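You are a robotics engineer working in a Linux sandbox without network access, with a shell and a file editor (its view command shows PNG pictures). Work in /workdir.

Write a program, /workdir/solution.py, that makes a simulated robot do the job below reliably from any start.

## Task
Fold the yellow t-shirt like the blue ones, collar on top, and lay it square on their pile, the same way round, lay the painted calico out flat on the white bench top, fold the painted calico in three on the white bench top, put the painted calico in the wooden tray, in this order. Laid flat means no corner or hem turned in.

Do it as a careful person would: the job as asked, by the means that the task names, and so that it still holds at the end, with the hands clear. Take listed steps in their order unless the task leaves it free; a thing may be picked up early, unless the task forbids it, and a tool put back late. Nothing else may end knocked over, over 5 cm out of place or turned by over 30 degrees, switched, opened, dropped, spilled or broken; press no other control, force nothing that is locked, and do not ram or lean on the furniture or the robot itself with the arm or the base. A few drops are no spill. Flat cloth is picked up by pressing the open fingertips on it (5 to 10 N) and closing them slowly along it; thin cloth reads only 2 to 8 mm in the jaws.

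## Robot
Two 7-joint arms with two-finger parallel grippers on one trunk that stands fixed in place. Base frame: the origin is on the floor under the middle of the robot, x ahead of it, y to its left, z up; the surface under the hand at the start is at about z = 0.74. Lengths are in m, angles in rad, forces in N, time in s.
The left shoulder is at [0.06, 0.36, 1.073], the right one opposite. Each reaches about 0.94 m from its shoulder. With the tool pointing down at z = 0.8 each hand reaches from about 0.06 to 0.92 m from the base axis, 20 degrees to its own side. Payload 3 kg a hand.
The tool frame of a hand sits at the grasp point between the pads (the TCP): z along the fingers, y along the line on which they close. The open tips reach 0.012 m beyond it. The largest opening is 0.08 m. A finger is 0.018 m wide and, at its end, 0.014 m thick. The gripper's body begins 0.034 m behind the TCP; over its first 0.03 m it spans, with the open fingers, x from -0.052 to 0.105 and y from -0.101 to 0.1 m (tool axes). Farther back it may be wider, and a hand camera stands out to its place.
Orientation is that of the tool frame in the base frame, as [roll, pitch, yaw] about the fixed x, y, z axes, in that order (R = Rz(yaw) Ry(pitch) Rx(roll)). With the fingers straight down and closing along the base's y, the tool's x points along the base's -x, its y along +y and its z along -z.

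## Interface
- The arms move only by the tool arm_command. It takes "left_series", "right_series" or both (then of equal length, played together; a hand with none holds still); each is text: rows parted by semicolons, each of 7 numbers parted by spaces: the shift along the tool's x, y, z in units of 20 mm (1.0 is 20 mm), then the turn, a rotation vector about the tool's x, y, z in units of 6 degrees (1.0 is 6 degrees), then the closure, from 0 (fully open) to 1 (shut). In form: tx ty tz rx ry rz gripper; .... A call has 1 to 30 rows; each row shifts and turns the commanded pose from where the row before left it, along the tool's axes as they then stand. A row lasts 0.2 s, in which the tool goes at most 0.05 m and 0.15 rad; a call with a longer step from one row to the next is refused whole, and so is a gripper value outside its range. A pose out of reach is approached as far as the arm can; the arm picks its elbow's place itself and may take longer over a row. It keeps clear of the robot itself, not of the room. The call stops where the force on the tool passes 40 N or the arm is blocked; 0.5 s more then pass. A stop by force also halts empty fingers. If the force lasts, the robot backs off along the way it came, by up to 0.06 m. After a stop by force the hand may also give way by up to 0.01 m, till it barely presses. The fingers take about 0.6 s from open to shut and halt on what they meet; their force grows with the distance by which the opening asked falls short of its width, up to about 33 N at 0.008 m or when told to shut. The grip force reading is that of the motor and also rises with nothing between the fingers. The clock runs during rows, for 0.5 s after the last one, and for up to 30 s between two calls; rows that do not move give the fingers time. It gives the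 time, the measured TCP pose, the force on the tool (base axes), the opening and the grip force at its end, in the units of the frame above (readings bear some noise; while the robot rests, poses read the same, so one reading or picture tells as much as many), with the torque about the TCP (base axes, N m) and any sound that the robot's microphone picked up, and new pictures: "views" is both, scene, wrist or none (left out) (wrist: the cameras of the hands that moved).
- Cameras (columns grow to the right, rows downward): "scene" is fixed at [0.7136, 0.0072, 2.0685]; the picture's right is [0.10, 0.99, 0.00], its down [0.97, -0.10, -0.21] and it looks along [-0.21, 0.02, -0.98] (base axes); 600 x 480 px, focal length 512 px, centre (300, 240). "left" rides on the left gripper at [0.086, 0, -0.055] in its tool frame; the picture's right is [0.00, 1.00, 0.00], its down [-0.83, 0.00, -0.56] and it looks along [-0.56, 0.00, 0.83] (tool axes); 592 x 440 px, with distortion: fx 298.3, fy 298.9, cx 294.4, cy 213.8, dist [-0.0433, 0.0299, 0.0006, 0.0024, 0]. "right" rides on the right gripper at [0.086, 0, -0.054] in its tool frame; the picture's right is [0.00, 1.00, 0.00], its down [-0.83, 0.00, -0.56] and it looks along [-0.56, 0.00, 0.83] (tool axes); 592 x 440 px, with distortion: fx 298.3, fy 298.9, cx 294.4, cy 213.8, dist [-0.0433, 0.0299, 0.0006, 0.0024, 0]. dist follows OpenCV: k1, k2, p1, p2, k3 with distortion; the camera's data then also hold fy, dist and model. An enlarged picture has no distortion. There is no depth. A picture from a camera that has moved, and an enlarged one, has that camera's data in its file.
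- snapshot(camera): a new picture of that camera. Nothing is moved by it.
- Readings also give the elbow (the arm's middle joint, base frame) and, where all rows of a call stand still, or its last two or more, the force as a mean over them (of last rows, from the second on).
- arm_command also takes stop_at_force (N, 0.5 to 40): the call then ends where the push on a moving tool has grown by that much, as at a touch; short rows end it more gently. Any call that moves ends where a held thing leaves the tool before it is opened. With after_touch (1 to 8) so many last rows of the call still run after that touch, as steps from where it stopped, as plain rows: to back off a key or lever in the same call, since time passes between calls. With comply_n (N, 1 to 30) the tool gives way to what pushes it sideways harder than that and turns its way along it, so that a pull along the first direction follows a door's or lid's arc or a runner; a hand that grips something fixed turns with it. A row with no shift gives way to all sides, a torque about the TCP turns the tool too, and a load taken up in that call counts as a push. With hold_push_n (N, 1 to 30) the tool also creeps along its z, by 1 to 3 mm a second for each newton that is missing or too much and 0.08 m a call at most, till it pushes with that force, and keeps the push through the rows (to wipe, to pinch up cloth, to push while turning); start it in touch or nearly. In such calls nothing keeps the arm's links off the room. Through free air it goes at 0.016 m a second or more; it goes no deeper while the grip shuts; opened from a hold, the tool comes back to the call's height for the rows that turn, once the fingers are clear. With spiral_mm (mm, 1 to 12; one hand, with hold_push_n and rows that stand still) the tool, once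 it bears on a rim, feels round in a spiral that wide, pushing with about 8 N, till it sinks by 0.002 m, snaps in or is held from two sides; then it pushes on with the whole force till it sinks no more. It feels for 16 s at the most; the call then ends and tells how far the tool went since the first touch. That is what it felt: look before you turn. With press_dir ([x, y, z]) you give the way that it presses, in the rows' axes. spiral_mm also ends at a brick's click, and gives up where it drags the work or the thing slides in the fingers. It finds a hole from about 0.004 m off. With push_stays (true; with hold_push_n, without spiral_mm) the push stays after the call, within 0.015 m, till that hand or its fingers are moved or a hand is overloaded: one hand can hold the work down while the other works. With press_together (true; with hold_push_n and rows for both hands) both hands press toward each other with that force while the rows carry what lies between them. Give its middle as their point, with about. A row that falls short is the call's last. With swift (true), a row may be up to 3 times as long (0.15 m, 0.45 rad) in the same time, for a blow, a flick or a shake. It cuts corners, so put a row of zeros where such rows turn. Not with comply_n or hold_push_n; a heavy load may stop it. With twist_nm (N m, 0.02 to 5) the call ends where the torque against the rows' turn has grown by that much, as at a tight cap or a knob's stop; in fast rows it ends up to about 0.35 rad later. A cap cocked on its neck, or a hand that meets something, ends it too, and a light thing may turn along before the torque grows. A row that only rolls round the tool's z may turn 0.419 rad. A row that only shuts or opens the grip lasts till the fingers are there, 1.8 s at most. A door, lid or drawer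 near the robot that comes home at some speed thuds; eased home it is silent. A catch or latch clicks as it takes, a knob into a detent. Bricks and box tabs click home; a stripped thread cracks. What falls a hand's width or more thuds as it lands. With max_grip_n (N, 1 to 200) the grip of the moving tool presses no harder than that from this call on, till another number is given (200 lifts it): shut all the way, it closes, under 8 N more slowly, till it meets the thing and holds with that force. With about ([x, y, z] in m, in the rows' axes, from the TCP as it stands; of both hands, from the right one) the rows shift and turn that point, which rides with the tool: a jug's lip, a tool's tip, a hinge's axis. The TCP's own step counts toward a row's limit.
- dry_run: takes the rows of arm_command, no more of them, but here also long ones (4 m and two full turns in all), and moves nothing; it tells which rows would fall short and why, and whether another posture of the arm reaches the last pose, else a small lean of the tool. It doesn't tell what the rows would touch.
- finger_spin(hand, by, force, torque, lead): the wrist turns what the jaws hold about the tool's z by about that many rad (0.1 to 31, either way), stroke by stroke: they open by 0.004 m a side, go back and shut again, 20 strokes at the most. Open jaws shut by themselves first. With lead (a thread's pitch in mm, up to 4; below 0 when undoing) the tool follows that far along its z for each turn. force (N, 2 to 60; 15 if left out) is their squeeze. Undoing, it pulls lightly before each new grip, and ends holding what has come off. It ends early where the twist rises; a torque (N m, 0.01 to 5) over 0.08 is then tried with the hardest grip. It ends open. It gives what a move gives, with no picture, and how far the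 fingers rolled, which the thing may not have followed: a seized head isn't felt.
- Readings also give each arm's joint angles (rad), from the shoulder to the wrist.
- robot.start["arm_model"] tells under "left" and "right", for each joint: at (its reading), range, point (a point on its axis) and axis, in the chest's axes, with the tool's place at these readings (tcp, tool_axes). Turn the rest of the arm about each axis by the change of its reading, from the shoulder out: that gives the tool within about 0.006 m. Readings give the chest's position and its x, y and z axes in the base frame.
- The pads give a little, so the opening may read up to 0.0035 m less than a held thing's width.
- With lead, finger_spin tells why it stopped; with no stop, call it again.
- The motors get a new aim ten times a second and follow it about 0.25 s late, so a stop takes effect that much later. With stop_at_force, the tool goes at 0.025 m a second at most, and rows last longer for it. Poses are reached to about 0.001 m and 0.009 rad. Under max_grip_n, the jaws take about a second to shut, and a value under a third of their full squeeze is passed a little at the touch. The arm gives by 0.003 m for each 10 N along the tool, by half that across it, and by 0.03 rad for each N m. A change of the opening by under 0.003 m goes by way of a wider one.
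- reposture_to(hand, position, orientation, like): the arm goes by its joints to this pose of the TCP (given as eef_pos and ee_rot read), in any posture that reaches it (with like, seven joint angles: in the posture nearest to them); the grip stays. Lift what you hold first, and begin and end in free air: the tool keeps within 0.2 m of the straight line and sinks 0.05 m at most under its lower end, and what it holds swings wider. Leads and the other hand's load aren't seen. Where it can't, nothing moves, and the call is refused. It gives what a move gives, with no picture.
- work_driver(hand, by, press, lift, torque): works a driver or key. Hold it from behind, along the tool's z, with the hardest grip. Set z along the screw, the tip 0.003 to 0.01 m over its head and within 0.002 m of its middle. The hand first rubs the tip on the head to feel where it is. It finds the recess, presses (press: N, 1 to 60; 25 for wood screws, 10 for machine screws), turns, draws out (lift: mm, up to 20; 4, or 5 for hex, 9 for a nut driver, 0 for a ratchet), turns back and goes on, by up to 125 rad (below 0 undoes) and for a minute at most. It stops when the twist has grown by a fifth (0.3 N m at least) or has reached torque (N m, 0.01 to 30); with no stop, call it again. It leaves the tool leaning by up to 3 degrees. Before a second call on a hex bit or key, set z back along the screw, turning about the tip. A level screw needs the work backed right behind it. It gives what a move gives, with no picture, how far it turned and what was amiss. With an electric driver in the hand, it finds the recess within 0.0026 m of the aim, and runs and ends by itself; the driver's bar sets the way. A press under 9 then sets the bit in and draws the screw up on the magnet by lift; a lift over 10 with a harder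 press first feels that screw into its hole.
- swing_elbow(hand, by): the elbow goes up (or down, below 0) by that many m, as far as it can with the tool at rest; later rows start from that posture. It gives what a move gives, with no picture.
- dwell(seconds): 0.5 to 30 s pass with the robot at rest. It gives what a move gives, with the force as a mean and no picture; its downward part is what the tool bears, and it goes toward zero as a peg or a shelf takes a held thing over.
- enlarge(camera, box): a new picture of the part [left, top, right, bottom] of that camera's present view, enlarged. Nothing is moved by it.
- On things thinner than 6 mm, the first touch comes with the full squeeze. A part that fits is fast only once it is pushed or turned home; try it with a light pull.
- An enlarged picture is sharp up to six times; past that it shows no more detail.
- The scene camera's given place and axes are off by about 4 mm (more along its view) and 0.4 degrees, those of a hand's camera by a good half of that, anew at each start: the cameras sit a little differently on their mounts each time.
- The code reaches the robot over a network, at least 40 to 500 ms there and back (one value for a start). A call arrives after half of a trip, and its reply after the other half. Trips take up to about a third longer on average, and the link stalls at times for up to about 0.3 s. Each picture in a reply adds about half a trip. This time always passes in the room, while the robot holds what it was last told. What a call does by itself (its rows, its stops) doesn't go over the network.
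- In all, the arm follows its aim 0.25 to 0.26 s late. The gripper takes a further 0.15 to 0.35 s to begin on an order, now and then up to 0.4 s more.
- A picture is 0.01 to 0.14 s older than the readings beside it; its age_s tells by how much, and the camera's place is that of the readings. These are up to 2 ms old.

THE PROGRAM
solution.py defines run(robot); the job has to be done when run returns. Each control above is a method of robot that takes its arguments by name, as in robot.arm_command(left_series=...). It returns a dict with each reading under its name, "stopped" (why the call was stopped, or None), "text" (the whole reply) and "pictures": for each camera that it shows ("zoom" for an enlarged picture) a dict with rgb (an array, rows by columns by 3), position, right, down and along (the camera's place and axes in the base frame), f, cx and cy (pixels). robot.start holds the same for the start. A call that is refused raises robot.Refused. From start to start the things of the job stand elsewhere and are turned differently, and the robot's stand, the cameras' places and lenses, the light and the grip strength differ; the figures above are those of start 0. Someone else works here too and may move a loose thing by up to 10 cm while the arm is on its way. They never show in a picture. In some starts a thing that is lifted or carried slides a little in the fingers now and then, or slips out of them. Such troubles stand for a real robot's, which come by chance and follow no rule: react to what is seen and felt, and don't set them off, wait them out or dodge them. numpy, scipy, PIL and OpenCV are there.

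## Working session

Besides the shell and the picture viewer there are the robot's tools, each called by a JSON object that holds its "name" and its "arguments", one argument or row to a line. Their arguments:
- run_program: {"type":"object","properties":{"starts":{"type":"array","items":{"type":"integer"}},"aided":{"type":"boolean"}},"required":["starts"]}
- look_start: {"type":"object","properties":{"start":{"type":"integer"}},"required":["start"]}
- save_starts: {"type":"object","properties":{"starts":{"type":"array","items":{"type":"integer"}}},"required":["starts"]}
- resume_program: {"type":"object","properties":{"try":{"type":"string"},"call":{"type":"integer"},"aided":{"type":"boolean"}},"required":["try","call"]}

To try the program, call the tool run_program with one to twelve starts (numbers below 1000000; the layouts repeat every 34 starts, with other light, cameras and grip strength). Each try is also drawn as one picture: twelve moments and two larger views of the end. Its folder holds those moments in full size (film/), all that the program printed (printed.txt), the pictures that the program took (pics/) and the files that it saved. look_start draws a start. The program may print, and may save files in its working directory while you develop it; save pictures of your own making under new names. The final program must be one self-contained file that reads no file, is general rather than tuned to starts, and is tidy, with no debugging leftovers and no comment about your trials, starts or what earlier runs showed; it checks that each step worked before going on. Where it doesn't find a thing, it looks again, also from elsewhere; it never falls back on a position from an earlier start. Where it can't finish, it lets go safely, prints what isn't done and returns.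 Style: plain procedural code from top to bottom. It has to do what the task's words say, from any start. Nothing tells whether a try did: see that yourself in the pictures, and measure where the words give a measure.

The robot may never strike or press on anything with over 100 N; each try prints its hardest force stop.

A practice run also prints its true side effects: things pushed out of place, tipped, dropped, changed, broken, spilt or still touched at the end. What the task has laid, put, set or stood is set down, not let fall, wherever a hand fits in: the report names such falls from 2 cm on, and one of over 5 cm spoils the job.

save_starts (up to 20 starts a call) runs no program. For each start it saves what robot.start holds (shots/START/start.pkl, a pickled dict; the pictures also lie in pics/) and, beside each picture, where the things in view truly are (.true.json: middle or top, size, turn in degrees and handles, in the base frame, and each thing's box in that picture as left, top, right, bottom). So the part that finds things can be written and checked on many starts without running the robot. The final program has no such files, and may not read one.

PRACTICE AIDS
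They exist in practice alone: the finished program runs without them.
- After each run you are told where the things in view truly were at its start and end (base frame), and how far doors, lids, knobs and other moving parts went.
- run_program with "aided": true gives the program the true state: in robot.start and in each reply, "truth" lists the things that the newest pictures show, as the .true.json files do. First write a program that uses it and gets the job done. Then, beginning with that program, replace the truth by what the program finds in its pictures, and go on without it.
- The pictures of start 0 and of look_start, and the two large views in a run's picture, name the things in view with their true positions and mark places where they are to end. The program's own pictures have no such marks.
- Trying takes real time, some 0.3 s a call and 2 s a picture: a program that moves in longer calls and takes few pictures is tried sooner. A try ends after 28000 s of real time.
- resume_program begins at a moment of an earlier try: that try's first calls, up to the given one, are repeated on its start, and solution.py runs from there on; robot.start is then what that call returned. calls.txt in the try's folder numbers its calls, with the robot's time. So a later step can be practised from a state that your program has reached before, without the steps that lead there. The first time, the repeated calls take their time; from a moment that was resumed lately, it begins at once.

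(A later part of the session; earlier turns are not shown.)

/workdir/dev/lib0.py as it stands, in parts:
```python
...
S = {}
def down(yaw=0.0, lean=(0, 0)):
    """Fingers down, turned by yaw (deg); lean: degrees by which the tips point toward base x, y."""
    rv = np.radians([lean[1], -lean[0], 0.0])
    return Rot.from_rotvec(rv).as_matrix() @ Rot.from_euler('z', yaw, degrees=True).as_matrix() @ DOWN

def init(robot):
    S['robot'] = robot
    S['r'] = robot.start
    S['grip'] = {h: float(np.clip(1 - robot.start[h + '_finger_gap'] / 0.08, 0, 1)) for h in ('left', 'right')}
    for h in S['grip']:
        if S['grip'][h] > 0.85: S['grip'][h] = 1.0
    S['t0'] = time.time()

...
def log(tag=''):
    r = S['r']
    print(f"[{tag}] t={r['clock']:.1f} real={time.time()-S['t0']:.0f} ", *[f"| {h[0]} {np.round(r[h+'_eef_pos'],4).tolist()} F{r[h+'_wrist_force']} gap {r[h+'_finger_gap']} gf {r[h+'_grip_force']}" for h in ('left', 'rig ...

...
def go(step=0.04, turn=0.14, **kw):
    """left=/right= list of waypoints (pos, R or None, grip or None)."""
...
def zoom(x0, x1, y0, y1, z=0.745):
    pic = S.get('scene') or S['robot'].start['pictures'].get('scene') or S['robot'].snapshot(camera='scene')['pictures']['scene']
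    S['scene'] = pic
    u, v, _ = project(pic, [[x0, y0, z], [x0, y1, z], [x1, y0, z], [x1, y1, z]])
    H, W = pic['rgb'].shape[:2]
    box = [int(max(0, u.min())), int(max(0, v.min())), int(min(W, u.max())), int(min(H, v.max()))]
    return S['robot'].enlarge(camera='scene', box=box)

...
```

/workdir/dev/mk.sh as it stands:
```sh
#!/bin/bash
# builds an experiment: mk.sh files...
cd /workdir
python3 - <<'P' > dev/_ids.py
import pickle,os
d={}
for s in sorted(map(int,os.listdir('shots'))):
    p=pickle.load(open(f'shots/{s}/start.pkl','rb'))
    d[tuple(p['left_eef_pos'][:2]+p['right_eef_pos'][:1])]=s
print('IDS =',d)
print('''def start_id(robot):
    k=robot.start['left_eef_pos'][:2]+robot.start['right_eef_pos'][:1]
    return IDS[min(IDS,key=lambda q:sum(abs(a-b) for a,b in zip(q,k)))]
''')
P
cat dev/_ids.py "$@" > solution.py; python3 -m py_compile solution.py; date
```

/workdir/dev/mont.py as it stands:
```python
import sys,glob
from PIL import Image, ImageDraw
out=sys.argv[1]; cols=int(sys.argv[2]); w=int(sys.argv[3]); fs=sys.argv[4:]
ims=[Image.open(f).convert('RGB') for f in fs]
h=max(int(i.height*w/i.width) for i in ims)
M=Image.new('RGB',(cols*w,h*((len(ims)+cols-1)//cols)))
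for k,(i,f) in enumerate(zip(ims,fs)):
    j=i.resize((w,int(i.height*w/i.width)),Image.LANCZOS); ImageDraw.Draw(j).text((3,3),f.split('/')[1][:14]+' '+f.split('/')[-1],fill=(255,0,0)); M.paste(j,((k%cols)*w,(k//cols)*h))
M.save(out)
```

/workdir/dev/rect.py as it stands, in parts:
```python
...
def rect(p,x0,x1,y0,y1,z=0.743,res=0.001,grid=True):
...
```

```bash
cd /workdir; for r in $(ls -d runs/* | tail -4); do echo $r; cat $r/printed.txt | cut -c1-220; done
```

```text
runs/006_start0
variant 0
[above] t=6.3 real=8  | l [0.5774, 0.2558, 0.7581] F[-0.3, 0.3, 0.5] gap 0.0296 gf 0.1 | r [0.2641, 0.1734, 0.7584] F[0.2, 0.5, 0.2] gap 0.03 gf 0.0
[pinch] t=13.8 real=83  | l [0.5777, 0.2554, 0.7547] F[0.7, 0.3, 5.6] gap 0.0019 gf 33.5 | r [0.2644, 0.1735, 0.7547] F[-0.8, 1.5, 4.2] gap 0.0058 gf 4.1
[folded] t=16.9 real=116  | l [0.5762, -0.0344, 0.7625] F[0.0, 1.1, 1.0] gap 0.0019 gf 33.4 | r [0.2669, 0.0531, 0.7629] F[-0.1, -1.1, 1.0] gap 0.0037 gf 32.8
[released] t=19.1 real=135  | l [0.5766, -0.0334, 0.8109] F[0.3, 0.7, 0.0] gap 0.0247 gf 0.1 | r [0.2669, 0.0516, 0.8123] F[-0.2, 0.9, -0.4] gap 0.0249 gf 0.1
[park] t=23.5 real=144  | l [0.3791, 0.6605, 1.0001] F[-0.3, 0.5, 0.0] gap 0.0247 gf 0.2 | r [0.3787, -0.6572, 1.0016] F[0.1, -0.5, -0.1] gap 0.0249 gf 0.0
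[above] t=33.9 real=160  | l [0.2668, -0.1348, 0.7582] F[0.4, -0.1, -0.3] gap 0.0301 gf 0.1 | r [0.5746, -0.222, 0.7602] F[-0.6, -0.6, 1.4] gap 0.0297 gf 0.0
[pinch] t=36.5 real=188  | l [0.267, -0.1357, 0.7546] F[-0.9, 1.0, 6.5] gap 0.0 gf 24.8 | r [0.5753, -0.2211, 0.7547] F[-0.7, 0.9, 6.8] gap 0.0021 gf 32.4
[folded] t=39.6 real=230  | l [0.2658, -0.0132, 0.7625] F[-0.5, 0.7, 0.1] gap 0.0 gf 23.8 | r [0.5764, 0.0736, 0.7617] F[0.2, 0.6, 1.6] gap 0.0017 gf 32.2
[released] t=42.2 real=252  | l [0.2662, -0.0124, 0.8126] F[-0.2, -0.7, -0.9] gap 0.0251 gf 0.0 | r [0.5768, 0.0705, 0.8106] F[0.5, -0.8, -0.5] gap 0.0249 gf 0.0
[park] t=46.6 real=256  | l [0.3796, 0.6612, 0.9972] F[-0.3, 0.1, -0.3] gap 0.0251 gf 0.0 | r [0.3804, -0.6616, 1.0004] F[-0.3, 0.3, 0.4] gap 0.0249 gf 0.0
runs/006_start13
variant 1
[above] t=8.3 real=11  | l [0.5782, 0.2547, 0.7552] F[-0.1, 0.4, 1.8] gap 0.0298 gf 0.1 | r [0.2764, 0.1775, 0.7561] F[0.2, 0.1, -0.7] gap 0.0301 gf 0.0
[pinch] t=11.3 real=44  | l [0.5786, 0.2542, 0.7548] F[-0.6, -1.0, 5.1] gap 0.0035 gf 33.4 | r [0.2765, 0.1786, 0.7548] F[-0.4, 0.5, 5.8] gap 0.0021 gf 34.3
[folded] t=14.4 real=96  | l [0.5797, -0.0365, 0.7622] F[-0.3, 0.7, 1.3] gap 0.0035 gf 33.6 | r [0.2719, 0.0484, 0.7611] F[0.5, -0.3, 1.4] gap 0.0021 gf 34.0
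[released] t=20.9 real=165  | l [0.5781, -0.0339, 0.8117] F[-0.4, 0.9, 0.1] gap 0.0251 gf 0.0 | r [0.2708, 0.0469, 0.8114] F[0.3, 0.0, -0.1] gap 0.0253 gf 0.2
[park] t=26.5 real=178  | l [0.3769, 0.6597, 0.9987] F[0.2, 0.4, -0.3] gap 0.0251 gf 0.1 | r [0.3837, -0.6574, 1.0045] F[0.6, -0.1, 0.1] gap 0.0253 gf 0.0
[above] t=36.6 real=196  | l [0.2715, -0.1387, 0.7579] F[0.2, -0.1, -0.3] gap 0.0297 gf 0.1 | r [0.5787, -0.2179, 0.7548] F[0.2, -0.5, 3.5] gap 0.0277 gf 0.3
[pinch] t=40.0 real=234  | l [0.2717, -0.1397, 0.7548] F[-0.1, -0.6, 6.9] gap 0.003 gf 34.0 | r [0.5787, -0.2179, 0.7548] F[-0.9, -0.1, 6.0] gap 0.0031 gf 33.5
[folded] t=43.1 real=271  | l [0.2705, -0.0075, 0.7619] F[0.6, -0.3, 0.7] gap 0.003 gf 33.7 | r [0.5747, 0.071, 0.7656] F[0.0, 0.4, 0.7] gap 0.0031 gf 33.8
[released] t=45.2 real=292  | l [0.2704, -0.0081, 0.8127] F[0.6, -0.1, -1.0] gap 0.0247 gf 0.1 | r [0.5774, 0.0733, 0.8143] F[0.7, -0.1, 0.6] gap 0.0252 gf 0.0
[park] t=50.8 real=302  | l [0.3824, 0.6598, 0.9996] F[0.4, -0.7, 0.5] gap 0.0247 gf 0.0 | r [0.3762, -0.6606, 1.0006] F[-0.4, -0.5, 1.0] gap 0.0252 gf 0.0
runs/006_start19
variant 3
[above] t=6.8 real=7  | l [0.6158, 0.2973, 0.7585] F[-0.3, -0.8, 0.3] gap 0.0305 gf 0.0 | r [0.3182, 0.2176, 0.7584] F[0.0, 0.6, 0.3] gap 0.0299 gf 0.2
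[pinch] t=14.3 real=88  | l [0.6164, 0.2976, 0.755] F[1.2, -0.7, 6.5] gap 0.005 gf 2.8 | r [0.3186, 0.2178, 0.7548] F[0.4, 0.3, 5.5] gap 0.0026 gf 25.4
[folded] t=17.6 real=128  | l [0.6181, 0.0203, 0.7622] F[-0.1, 0.8, 3.0] gap 0.0036 gf 26.2 | r [0.3142, 0.1044, 0.7615] F[1.4, 0.3, 0.5] gap 0.0026 gf 26.0
[released] t=24.5 real=192  | l [0.6161, 0.0207, 0.8112] F[-0.8, 1.1, 0.7] gap 0.0246 gf 0.0 | r [0.3145, 0.1044, 0.8116] F[0.1, 0.7, -0.2] gap 0.0251 gf 0.1
[park] t=29.3 real=199  | l [0.3792, 0.6602, 1.0035] F[0.2, -0.1, 0.2] gap 0.0246 gf 0.0 | r [0.3756, -0.6585, 1.0028] F[0.9, 0.1, 0.2] gap 0.0251 gf 0.0
[above] t=40.1 real=219  | l [0.312, -0.0811, 0.7585] F[-0.2, 0.0, 0.1] gap 0.0294 gf 0.1 | r [0.6169, -0.1635, 0.7596] F[0.4, 0.1, -0.1] gap 0.0293 gf 0.0
[pinch] t=43.8 real=261  | l [0.3123, -0.0815, 0.7547] F[0.3, -0.4, 4.5] gap 0.0019 gf 26.3 | r [0.6183, -0.1623, 0.7548] F[-0.8, -0.1, 6.7] gap 0.0043 gf 26.1
[folded] t=47.0 real=309  | l [0.3141, 0.0341, 0.7627] F[0.3, -0.4, 1.1] gap 0.0018 gf 25.6 | r [0.6146, 0.1153, 0.7625] F[-0.5, -0.6, 3.5] gap 0.0043 gf 26.0
[released] t=50.4 real=348  | l [0.3129, 0.034, 0.8116] F[0.1, 0.5, 0.0] gap 0.025 gf 0.0 | r [0.6159, 0.1153, 0.81] F[1.1, 0.0, -1.1] gap 0.025 gf 0.0
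[park] t=55.2 real=382  | l [0.38, 0.6601, 1.0037] F[0.3, 0.3, -0.4] gap 0.025 gf 0.0 | r [0.3764, -0.6624, 1.0037] F[0.3, -0.7, 0.3] gap 0.025 gf 0.2
runs/006_start23
variant 2
[above] t=6.7 real=6  | l [0.5497, 0.2956, 0.7613] F[-0.3, -0.3, 0.6] gap 0.0404 gf 0.1 | r [0.2678, 0.2289, 0.7595] F[-1.4, -0.8, 1.0] gap 0.0401 gf 0.0
[pinch] t=10.6 real=46  | l [0.5497, 0.2958, 0.7548] F[-1.8, 0.1, 4.9] gap 0.0033 gf 23.2 | r [0.2683, 0.2293, 0.7546] F[0.1, 1.1, 5.7] gap 0.0031 gf 33.1
[folded] t=13.9 real=83  | l [0.547, 0.0251, 0.7627] F[0.1, 0.3, 1.6] gap 0.0032 gf 23.1 | r [0.2669, 0.0928, 0.7619] F[0.8, 0.5, -0.1] gap 0.0031 gf 33.3
[released] t=20.6 real=147  | l [0.5466, 0.0249, 0.8126] F[0.2, -1.0, 0.1] gap 0.0251 gf 0.0 | r [0.2663, 0.0934, 0.8112] F[0.1, 0.7, 0.0] gap 0.025 gf 0.0
[park] t=25.3 real=158  | l [0.3791, 0.6603, 1.0001] F[0.1, -0.1, 0.0] gap 0.0251 gf 0.0 | r [0.3795, -0.6596, 1.0005] F[0.2, -1.4, 1.0] gap 0.025 gf 0.1
[above] t=35.3 real=171  | l [0.2651, -0.091, 0.7575] F[0.0, 0.0, -0.1] gap 0.0401 gf 0.1 | r [0.5457, -0.1599, 0.7592] F[0.8, 0.2, -0.1] gap 0.0402 gf 0.1
[pinch] t=37.7 real=199  | l [0.266, -0.0913, 0.7544] F[-0.1, 1.7, 6.4] gap 0.0 gf 23.9 | r [0.5461, -0.1592, 0.7547] F[-0.1, 1.1, 4.5] gap 0.003 gf 33.0
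[folded] t=41.0 real=238  | l [0.2652, 0.0441, 0.7606] F[-0.1, -0.1, 1.1] gap 0.0 gf 23.4 | r [0.5466, 0.111, 0.7629] F[0.3, 0.3, 2.2] gap 0.0029 gf 33.1
[released] t=43.3 real=265  | l [0.2661, 0.0446, 0.8115] F[0.4, 0.7, -0.3] gap 0.0252 gf 0.1 | r [0.5458, 0.1117, 0.8119] F[-0.1, 0.0, 0.3] gap 0.0247 gf 0.0
[park] t=48.0 real=271  | l [0.381, 0.6603, 1.0003] F[0.5, 0.0, -0.1] gap 0.0252 gf 0.0 | r [0.3783, -0.6587, 1.0012] F[0.5, -0.1, 0.1] gap 0.0247 gf 0.2
```

```bash
cd /workdir; python3 dev/rect.py pics/a.png 4 0.2,0.78,-0.22,0.34,0.743,0.00125 $(for s in 0 13 23 19; do ls runs/006_start$s/pics/*zoom.png | head -1; done) $(for s in 0 13 23 19; do ls runs/006_start$s/pics/*zoom.png | tail -1; done)
python3 dev/mont.py pics/b.png 4 440 $(for s in 0 13 23 19; do ls runs/006_start$s/pics/*left.png | sed -n 2,3p;  ls runs/006_start$s/pics/*right.png | sed -n 2,3p; done)
```

```text
(no output)
```

View /workdir/pics/a.png

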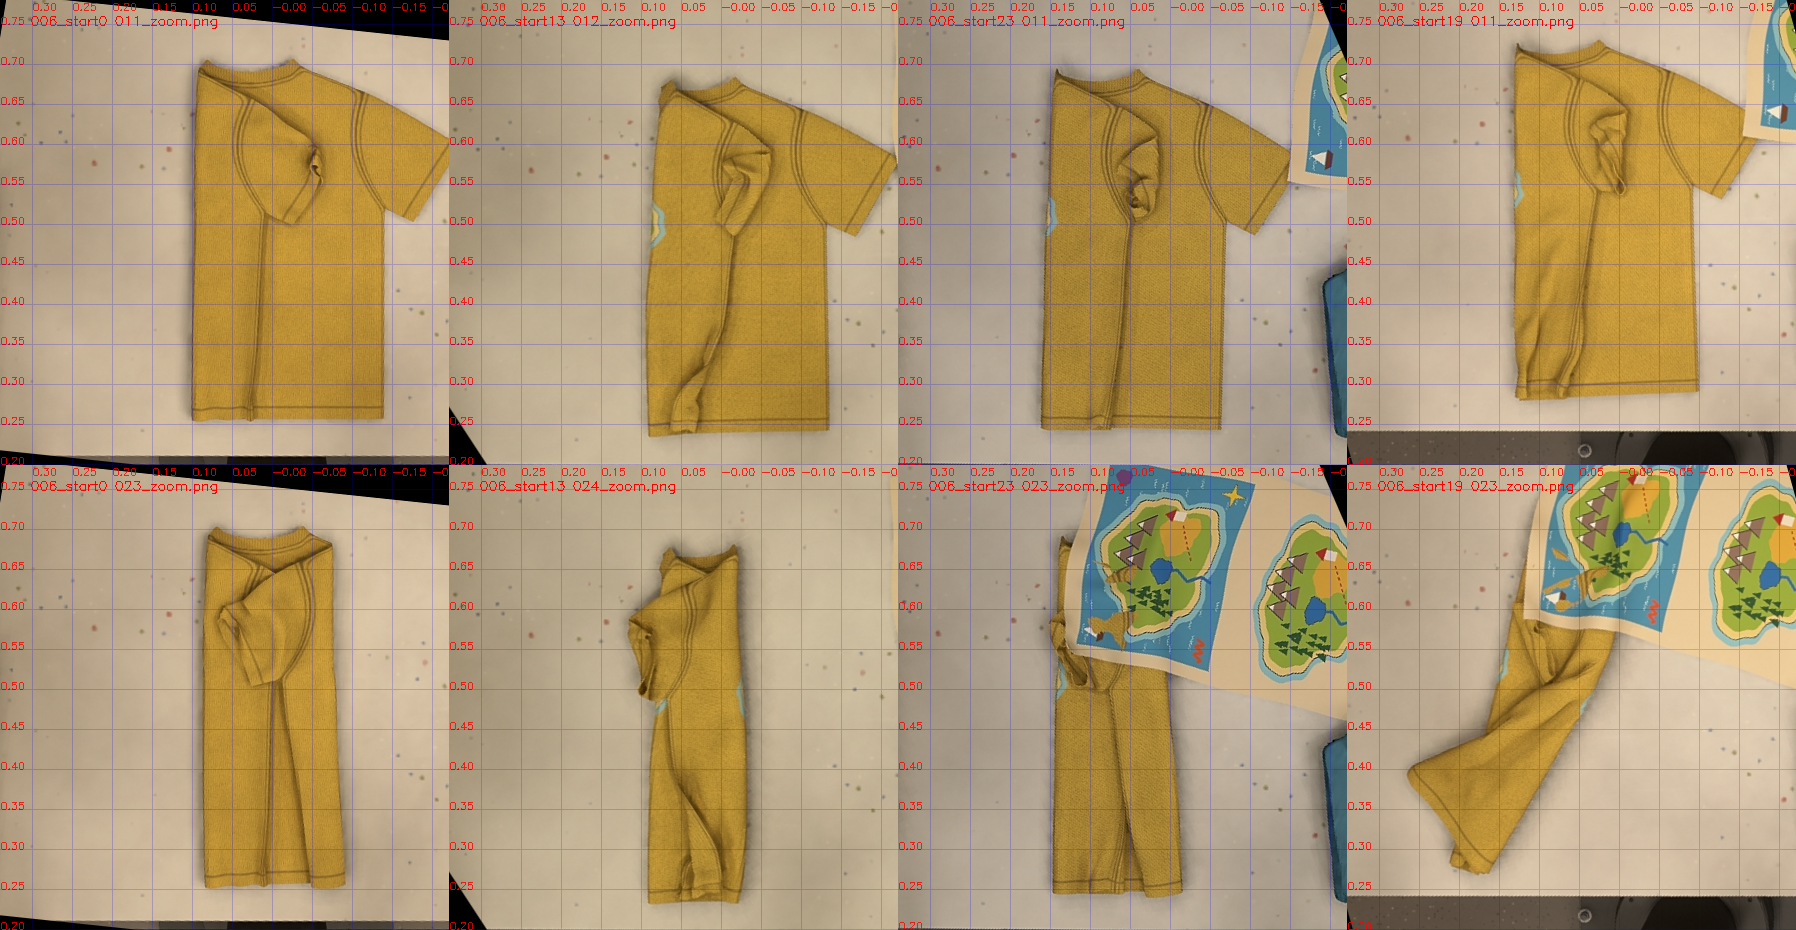

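View /workdir/pics/b.png

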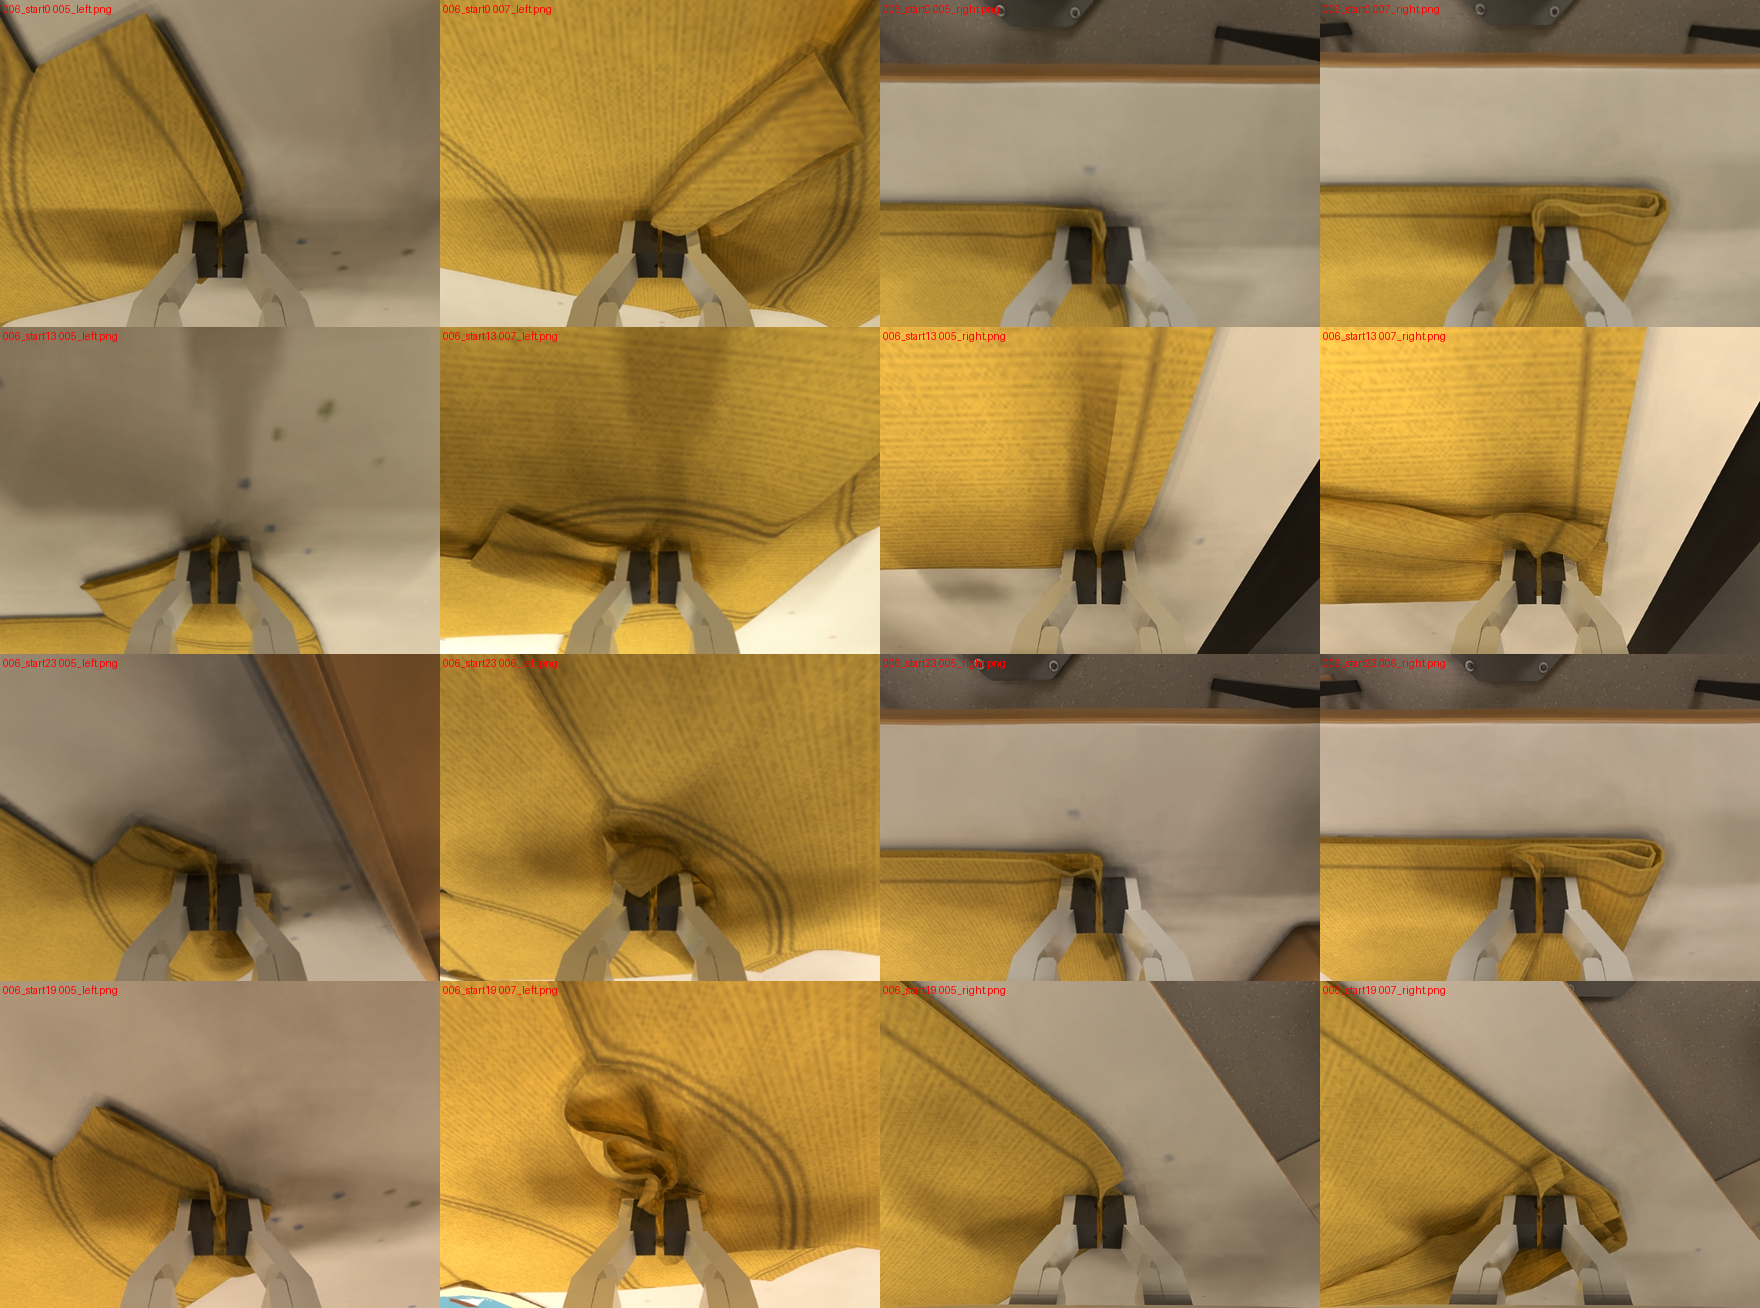

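```bash
cd /workdir
python3 - <<'E'
s=open('/workdir/dev/lib0.py').read()
s=s.replace("S = {}\n","S = {}\nimport builtins\ndef print(*a):\n    with open('log.txt', 'a') as f: builtins.print(*a, file=f)\n",1)
open('/workdir/dev/lib0.py','w').write(s)
E
cat > dev/e4.py <<'E'
def run(robot):
    init(robot)
    go(left=[([0.40, 0.50, 1.10], None, None), ([0.33, 0.56, 1.25], None, None)], right=[([0.40, -0.50, 1.10], None, None), ([0.33, -0.56, 1.25], None, None)], step=0.048, views='scene'); log('park')
    print(S['r']['text'])
    zoom(0.17, 0.88, -0.3, 0.52)
    zoom(0.17, 0.95, -0.72, -0.05)
    zoom(0.17, 0.95, 0.28, 0.8)
    go(left=[([0.45, 0.22, 1.08], down(0), None)], right=[([0.45, -0.22, 1.08], down(0), None)], step=0.048, views='wrist'); log('look')
E
dev/mk.sh dev/lib0.py dev/e4.py
```

```text
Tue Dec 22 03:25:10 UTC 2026
```

{"name": "run_program", "arguments": {
  "starts": [1,2,4,5,7,8,16,18,20,26,28,33]
}}

```text
start 1: the program ran to its end; ended at 8 s after 5 calls; force stops 0; side effects: none; picture: runs/007_start1/film.png
truly, at the start (base frame, m): yellow t-shirt middle [0.587, 0.088, 0.742]; painted calico middle [0.722, -0.366, 0.751]; white bench top top [0.647, 0.05, 0.74], turned -90.0 degrees; calico tray top [0.517, 0.475, 0.745], turned 0.0 degrees; folded blue t-shirt middle [0.453, -0.261, 0.771], turned -87.0 degrees; wooden tray middle [0.517, 0.475, 0.752], turned 0.0 degrees
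truly, at the end (base frame, m): yellow t-shirt middle [0.587, 0.088, 0.742]; painted calico middle [0.722, -0.366, 0.751]; white bench top top [0.647, 0.05, 0.74], turned -90.0 degrees; calico tray top [0.517, 0.475, 0.745], turned 0.0 degrees; folded blue t-shirt middle [0.453, -0.261, 0.771], turned -87.0 degrees; folded blue t-shirt middle [0.453, -0.257, 0.75], turned -90.0 degrees; wooden tray middle [0.517, 0.475, 0.752], turned 0.0 degrees

start 2: the program ran to its end; ended at 7 s after 5 calls; force stops 0; side effects: none; picture: runs/007_start2/film.png
truly, at the start (base frame, m): yellow t-shirt middle [0.528, 0.02, 0.742]; painted calico middle [0.672, -0.416, 0.751]; white bench top top [0.597, 0.0, 0.74], turned -90.0 degrees; calico tray top [0.732, 0.457, 0.745], turned 2.0 degrees; folded blue t-shirt middle [0.397, -0.367, 0.771], turned -89.0 degrees; folded blue t-shirt middle [0.395, -0.364, 0.75], turned -92.0 degrees; wooden tray middle [0.732, 0.457, 0.752], turned 2.0 degrees
truly, at the end (base frame, m): yellow t-shirt middle [0.528, 0.02, 0.742]; painted calico middle [0.672, -0.416, 0.751]; white bench top top [0.597, 0.0, 0.74], turned -90.0 degrees; calico tray top [0.732, 0.457, 0.745], turned 2.0 degrees; folded blue t-shirt middle [0.397, -0.367, 0.771], turned -89.0 degrees; folded blue t-shirt middle [0.395, -0.364, 0.75], turned -92.0 degrees

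start 4: the program ran to its end; ended at 7 s after 5 calls; force stops 0; side effects: none; picture: runs/007_start4/film.png
truly, at the start (base frame, m): yellow t-shirt middle [0.512, 0.134, 0.742]; painted calico middle [0.712, -0.326, 0.741]; white bench top top [0.597, 0.1, 0.74], turned -90.0 degrees; calico tray top [0.467, 0.525, 0.745], turned 0.0 degrees; folded blue t-shirt middle [0.404, -0.272, 0.771], turned -86.0 degrees; folded blue t-shirt middle [0.404, -0.267, 0.75], turned -89.0 degrees; wooden tray middle [0.467, 0.525, 0.752], turned 0.0 degrees
truly, at the end (base frame, m): yellow t-shirt middle [0.512, 0.134, 0.742]; painted calico middle [0.712, -0.326, 0.741]; white bench top top [0.597, 0.1, 0.74], turned -90.0 degrees; calico tray top [0.467, 0.525, 0.745], turned 0.0 degrees; folded blue t-shirt middle [0.404, -0.272, 0.771], turned -86.0 degrees; folded blue t-shirt middle [0.404, -0.267, 0.75], turned -89.0 degrees

start 5: the program ran to its end; ended at 7 s after 5 calls; force stops 0; side effects: none; picture: runs/007_start5/film.png
truly, at the start (base frame, m): yellow t-shirt middle [0.516, 0.088, 0.742]; painted calico middle [0.699, -0.347, 0.741]; white bench top top [0.597, 0.05, 0.74], turned -90.0 degrees; calico tray top [0.467, 0.475, 0.745], turned 0.0 degrees; folded blue t-shirt middle [0.405, -0.328, 0.771], turned -88.0 degrees; folded blue t-shirt middle [0.404, -0.324, 0.75], turned -91.0 degrees; wooden tray middle [0.467, 0.475, 0.752], turned 0.0 degrees
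truly, at the end (base frame, m): yellow t-shirt middle [0.516, 0.088, 0.742]; painted calico middle [0.699, -0.347, 0.741]; white bench top top [0.597, 0.05, 0.74], turned -90.0 degrees; calico tray top [0.467, 0.475, 0.745], turned 0.0 degrees; folded blue t-shirt middle [0.405, -0.328, 0.771], turned -88.0 degrees; folded blue t-shirt middle [0.404, -0.324, 0.75], turned -91.0 degrees; wooden tray middle [0.467, 0.475, 0.752], turned 0.0 degrees

start 7: the program ran to its end; ended at 8 s after 5 calls; force stops 0; side effects: none; picture: runs/007_start7/film.png
truly, at the start (base frame, m): yellow t-shirt middle [0.578, 0.24, 0.742]; painted calico middle [0.752, -0.198, 0.741]; white bench top top [0.647, 0.2, 0.74], turned -90.0 degrees; calico tray top [0.517, 0.625, 0.745], turned 0.0 degrees; folded blue t-shirt middle [0.451, -0.167, 0.771], turned -91.0 degrees; wooden tray middle [0.517, 0.625, 0.752], turned 0.0 degrees
truly, at the end (base frame, m): yellow t-shirt middle [0.578, 0.24, 0.742]; painted calico middle [0.752, -0.198, 0.741]; white bench top top [0.647, 0.2, 0.74], turned -90.0 degrees; calico tray top [0.517, 0.625, 0.745], turned 0.0 degrees; folded blue t-shirt middle [0.451, -0.167, 0.771], turned -91.0 degrees; folded blue t-shirt middle [0.45, -0.165, 0.75], turned -94.0 degrees

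start 8: the program ran to its end; ended at 10 s after 5 calls; force stops 0; side effects: none; picture: runs/007_start8/film.png
truly, at the start (base frame, m): yellow t-shirt middle [0.588, 0.147, 0.742]; painted calico middle [0.767, -0.295, 0.741]; white bench top top [0.647, 0.1, 0.74], turned -90.0 degrees; calico tray top [0.517, 0.525, 0.745], turned 0.0 degrees; folded blue t-shirt middle [0.46, -0.263, 0.771], turned -86.0 degrees; folded blue t-shirt middle [0.461, -0.258, 0.75], turned -89.0 degrees
truly, at the end (base frame, m): yellow t-shirt middle [0.588, 0.147, 0.742]; painted calico middle [0.767, -0.295, 0.741]; white bench top top [0.647, 0.1, 0.74], turned -90.0 degrees; calico tray top [0.517, 0.525, 0.745], turned 0.0 degrees; folded blue t-shirt middle [0.46, -0.263, 0.771], turned -86.0 degrees; folded blue t-shirt middle [0.461, -0.258, 0.75], turned -89.0 degrees

start 16: the program ran to its end; ended at 6 s after 5 calls; force stops 0; side effects: none; picture: runs/007_start16/film.png
truly, at the start (base frame, m): yellow t-shirt middle [0.578, 0.22, 0.742]; painted calico middle [0.744, -0.213, 0.741]; white bench top top [0.647, 0.2, 0.74], turned -90.0 degrees; calico tray top [0.511, 0.655, 0.745], turned 172.0 degrees; folded blue t-shirt middle [0.451, -0.187, 0.771], turned -88.0 degrees; folded blue t-shirt middle [0.45, -0.183, 0.75], turned -90.0 degrees; wooden tray middle [0.511, 0.655, 0.752], turned 172.0 degrees
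truly, at the end (base frame, m): yellow t-shirt middle [0.578, 0.22, 0.742]; painted calico middle [0.744, -0.213, 0.741]; white bench top top [0.647, 0.2, 0.74], turned -90.0 degrees; calico tray top [0.511, 0.655, 0.745], turned 172.0 degrees; folded blue t-shirt middle [0.451, -0.187, 0.771], turned -88.0 degrees; folded blue t-shirt middle [0.45, -0.183, 0.75], turned -90.0 degrees

start 18: the program ran to its end; ended at 6 s after 5 calls; force stops 0; side effects: none; picture: runs/007_start18/film.png
truly, at the start (base frame, m): yellow t-shirt middle [0.458, 0.136, 0.742]; painted calico middle [0.694, -0.327, 0.741]; white bench top top [0.547, 0.1, 0.74], turned -90.0 degrees; calico tray top [0.417, 0.525, 0.745], turned 0.0 degrees; folded blue t-shirt middle [0.357, -0.261, 0.771], turned -89.0 degrees; folded blue t-shirt middle [0.356, -0.258, 0.75], turned -91.0 degrees; wooden tray middle [0.417, 0.525, 0.752], turned 0.0 degrees
truly, at the end (base frame, m): yellow t-shirt middle [0.458, 0.136, 0.742]; painted calico middle [0.694, -0.327, 0.741]; white bench top top [0.547, 0.1, 0.74], turned -90.0 degrees; calico tray top [0.417, 0.525, 0.745], turned 0.0 degrees; folded blue t-shirt middle [0.357, -0.261, 0.771], turned -89.0 degrees; folded blue t-shirt middle [0.356, -0.258, 0.75], turned -91.0 degrees

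start 20: the program ran to its end; ended at 8 s after 5 calls; force stops 0; side effects: none; picture: runs/007_start20/film.png
truly, at the start (base frame, m): yellow t-shirt middle [0.443, 0.133, 0.742]; painted calico middle [0.65, -0.325, 0.741]; white bench top top [0.547, 0.1, 0.74], turned -90.0 degrees; calico tray top [0.417, 0.525, 0.745], turned 0.0 degrees; folded blue t-shirt middle [0.353, -0.249, 0.771], turned -85.0 degrees; folded blue t-shirt middle [0.354, -0.243, 0.75], turned -88.0 degrees; wooden tray middle [0.417, 0.525, 0.752], turned 0.0 degrees
truly, at the end (base frame, m): yellow t-shirt middle [0.443, 0.133, 0.742]; painted calico middle [0.65, -0.325, 0.741]; white bench top top [0.547, 0.1, 0.74], turned -90.0 degrees; calico tray top [0.417, 0.525, 0.745], turned 0.0 degrees; folded blue t-shirt middle [0.353, -0.249, 0.771], turned -85.0 degrees; folded blue t-shirt middle [0.354, -0.243, 0.75], turned -88.0 degrees

start 26: the program ran to its end; ended at 8 s after 5 calls; force stops 0; side effects: none; picture: runs/007_start26/film.png
truly, at the start (base frame, m): yellow t-shirt middle [0.528, 0.07, 0.742]; painted calico middle [0.697, -0.376, 0.741]; white bench top top [0.597, 0.05, 0.74], turned -90.0 degrees; calico tray top [0.485, 0.492, 0.745], turned 18.0 degrees; folded blue t-shirt middle [0.405, -0.313, 0.771], turned -89.0 degrees; folded blue t-shirt middle [0.403, -0.31, 0.75], turned -91.0 degrees; wooden tray middle [0.485, 0.492, 0.752], turned 18.0 degrees
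truly, at the end (base frame, m): yellow t-shirt middle [0.528, 0.07, 0.742]; painted calico middle [0.697, -0.376, 0.741]; white bench top top [0.597, 0.05, 0.74], turned -90.0 degrees; calico tray top [0.485, 0.492, 0.745], turned 18.0 degrees; folded blue t-shirt middle [0.405, -0.313, 0.771], turned -89.0 degrees; folded blue t-shirt middle [0.403, -0.31, 0.75], turned -91.0 degrees; wooden tray middle [0.485, 0.492, 0.752], turned 18.0 degrees

start 28: the program ran to its end; ended at 6 s after 5 calls; force stops 0; side effects: none; picture: runs/007_start28/film.png
truly, at the start (base frame, m): yellow t-shirt middle [0.586, 0.185, 0.742]; painted calico middle [0.738, -0.236, 0.741]; white bench top top [0.647, 0.15, 0.74], turned -90.0 degrees; calico tray top [0.517, 0.575, 0.745], turned 0.0 degrees; folded blue t-shirt middle [0.452, -0.241, 0.771], turned -91.0 degrees; folded blue t-shirt middle [0.45, -0.24, 0.75], turned -94.0 degrees; wooden tray middle [0.517, 0.575, 0.752], turned 0.0 degrees
truly, at the end (base frame, m): yellow t-shirt middle [0.586, 0.185, 0.742]; painted calico middle [0.738, -0.236, 0.741]; white bench top top [0.647, 0.15, 0.74], turned -90.0 degrees; calico tray top [0.517, 0.575, 0.745], turned 0.0 degrees; folded blue t-shirt middle [0.452, -0.241, 0.771], turned -91.0 degrees; folded blue t-shirt middle [0.45, -0.24, 0.75], turned -94.0 degrees

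start 33: the program ran to its end; ended at 8 s after 5 calls; force stops 0; side effects: none; picture: runs/007_start33/film.png
truly, at the start (base frame, m): yellow t-shirt middle [0.561, 0.131, 0.742]; painted calico middle [0.766, -0.333, 0.741]; white bench top top [0.647, 0.1, 0.74], turned -90.0 degrees; calico tray top [0.517, 0.525, 0.745], turned 0.0 degrees; folded blue t-shirt middle [0.455, -0.263, 0.771], turned -89.0 degrees; folded blue t-shirt middle [0.453, -0.26, 0.75], turned -91.0 degrees; wooden tray middle [0.517, 0.525, 0.752], turned 0.0 degrees
truly, at the end (base frame, m): yellow t-shirt middle [0.561, 0.131, 0.742]; painted calico middle [0.766, -0.333, 0.741]; white bench top top [0.647, 0.1, 0.74], turned -90.0 degrees; calico tray top [0.517, 0.525, 0.745], turned 0.0 degrees; folded blue t-shirt middle [0.455, -0.263, 0.771], turned -89.0 degrees; folded blue t-shirt middle [0.453, -0.26, 0.75], turned -91.0 degrees
```

```bash
cd /workdir; ls runs/007_start1 runs/007_start1/pics; cat runs/007_start*/log.txt | grep -i "reach" | cut -c1-200; grep -h "look" runs/007_start*/log.txt | cut -c1-40; head -20 runs/007_start1/log.txt | grep joint; python3 dev/mont.py pics/a.png 4 450 runs/007_start*/pics/001_scene.png
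```

```text
runs/007_start1:
calls.txt
film
film.png
log.txt
pics
printed.txt
solution.py

runs/007_start1/pics:
000_left.json
000_left.png
000_right.json
000_right.png
000_scene.json
000_scene.png
001_scene.json
001_scene.png
002_zoom.json
002_zoom.png
003_zoom.json
003_zoom.png
004_zoom.json
004_zoom.png
005_left.json
005_left.png
005_right.json
005_right.png
[look] t=7.7 real=12  | l [0.4487, 0.220
[look] t=6.3 real=11  | l [0.4506, 0.221
[look] t=5.7 real=9  | l [0.4517, 0.2198
[look] t=7.0 real=10  | l [0.4475, 0.227
[look] t=7.4 real=12  | l [0.4495, 0.220
[look] t=7.3 real=11  | l [0.4508, 0.219
[look] t=6.0 real=11  | l [0.4509, 0.217
[look] t=7.3 real=13  | l [0.4515, 0.219
[look] t=7.1 real=11  | l [0.4523, 0.221
[look] t=7.3 real=12  | l [0.4511, 0.220
[look] t=7.7 real=12  | l [0.4471, 0.216
[look] t=9.2 real=13  | l [0.4471, 0.220
left_joint angles: [-0.133, -0.733, -0.326, 2.236, -0.216, 1.613, -0.391]
right_joint angles: [-0.199, -0.717, -0.284, 2.232, -0.185, 1.606, -0.421]
left joints allow a turn about the tool's z of: [4.363, -4.014]
right joints allow a turn about the tool's z of: [4.014, -4.363]
```

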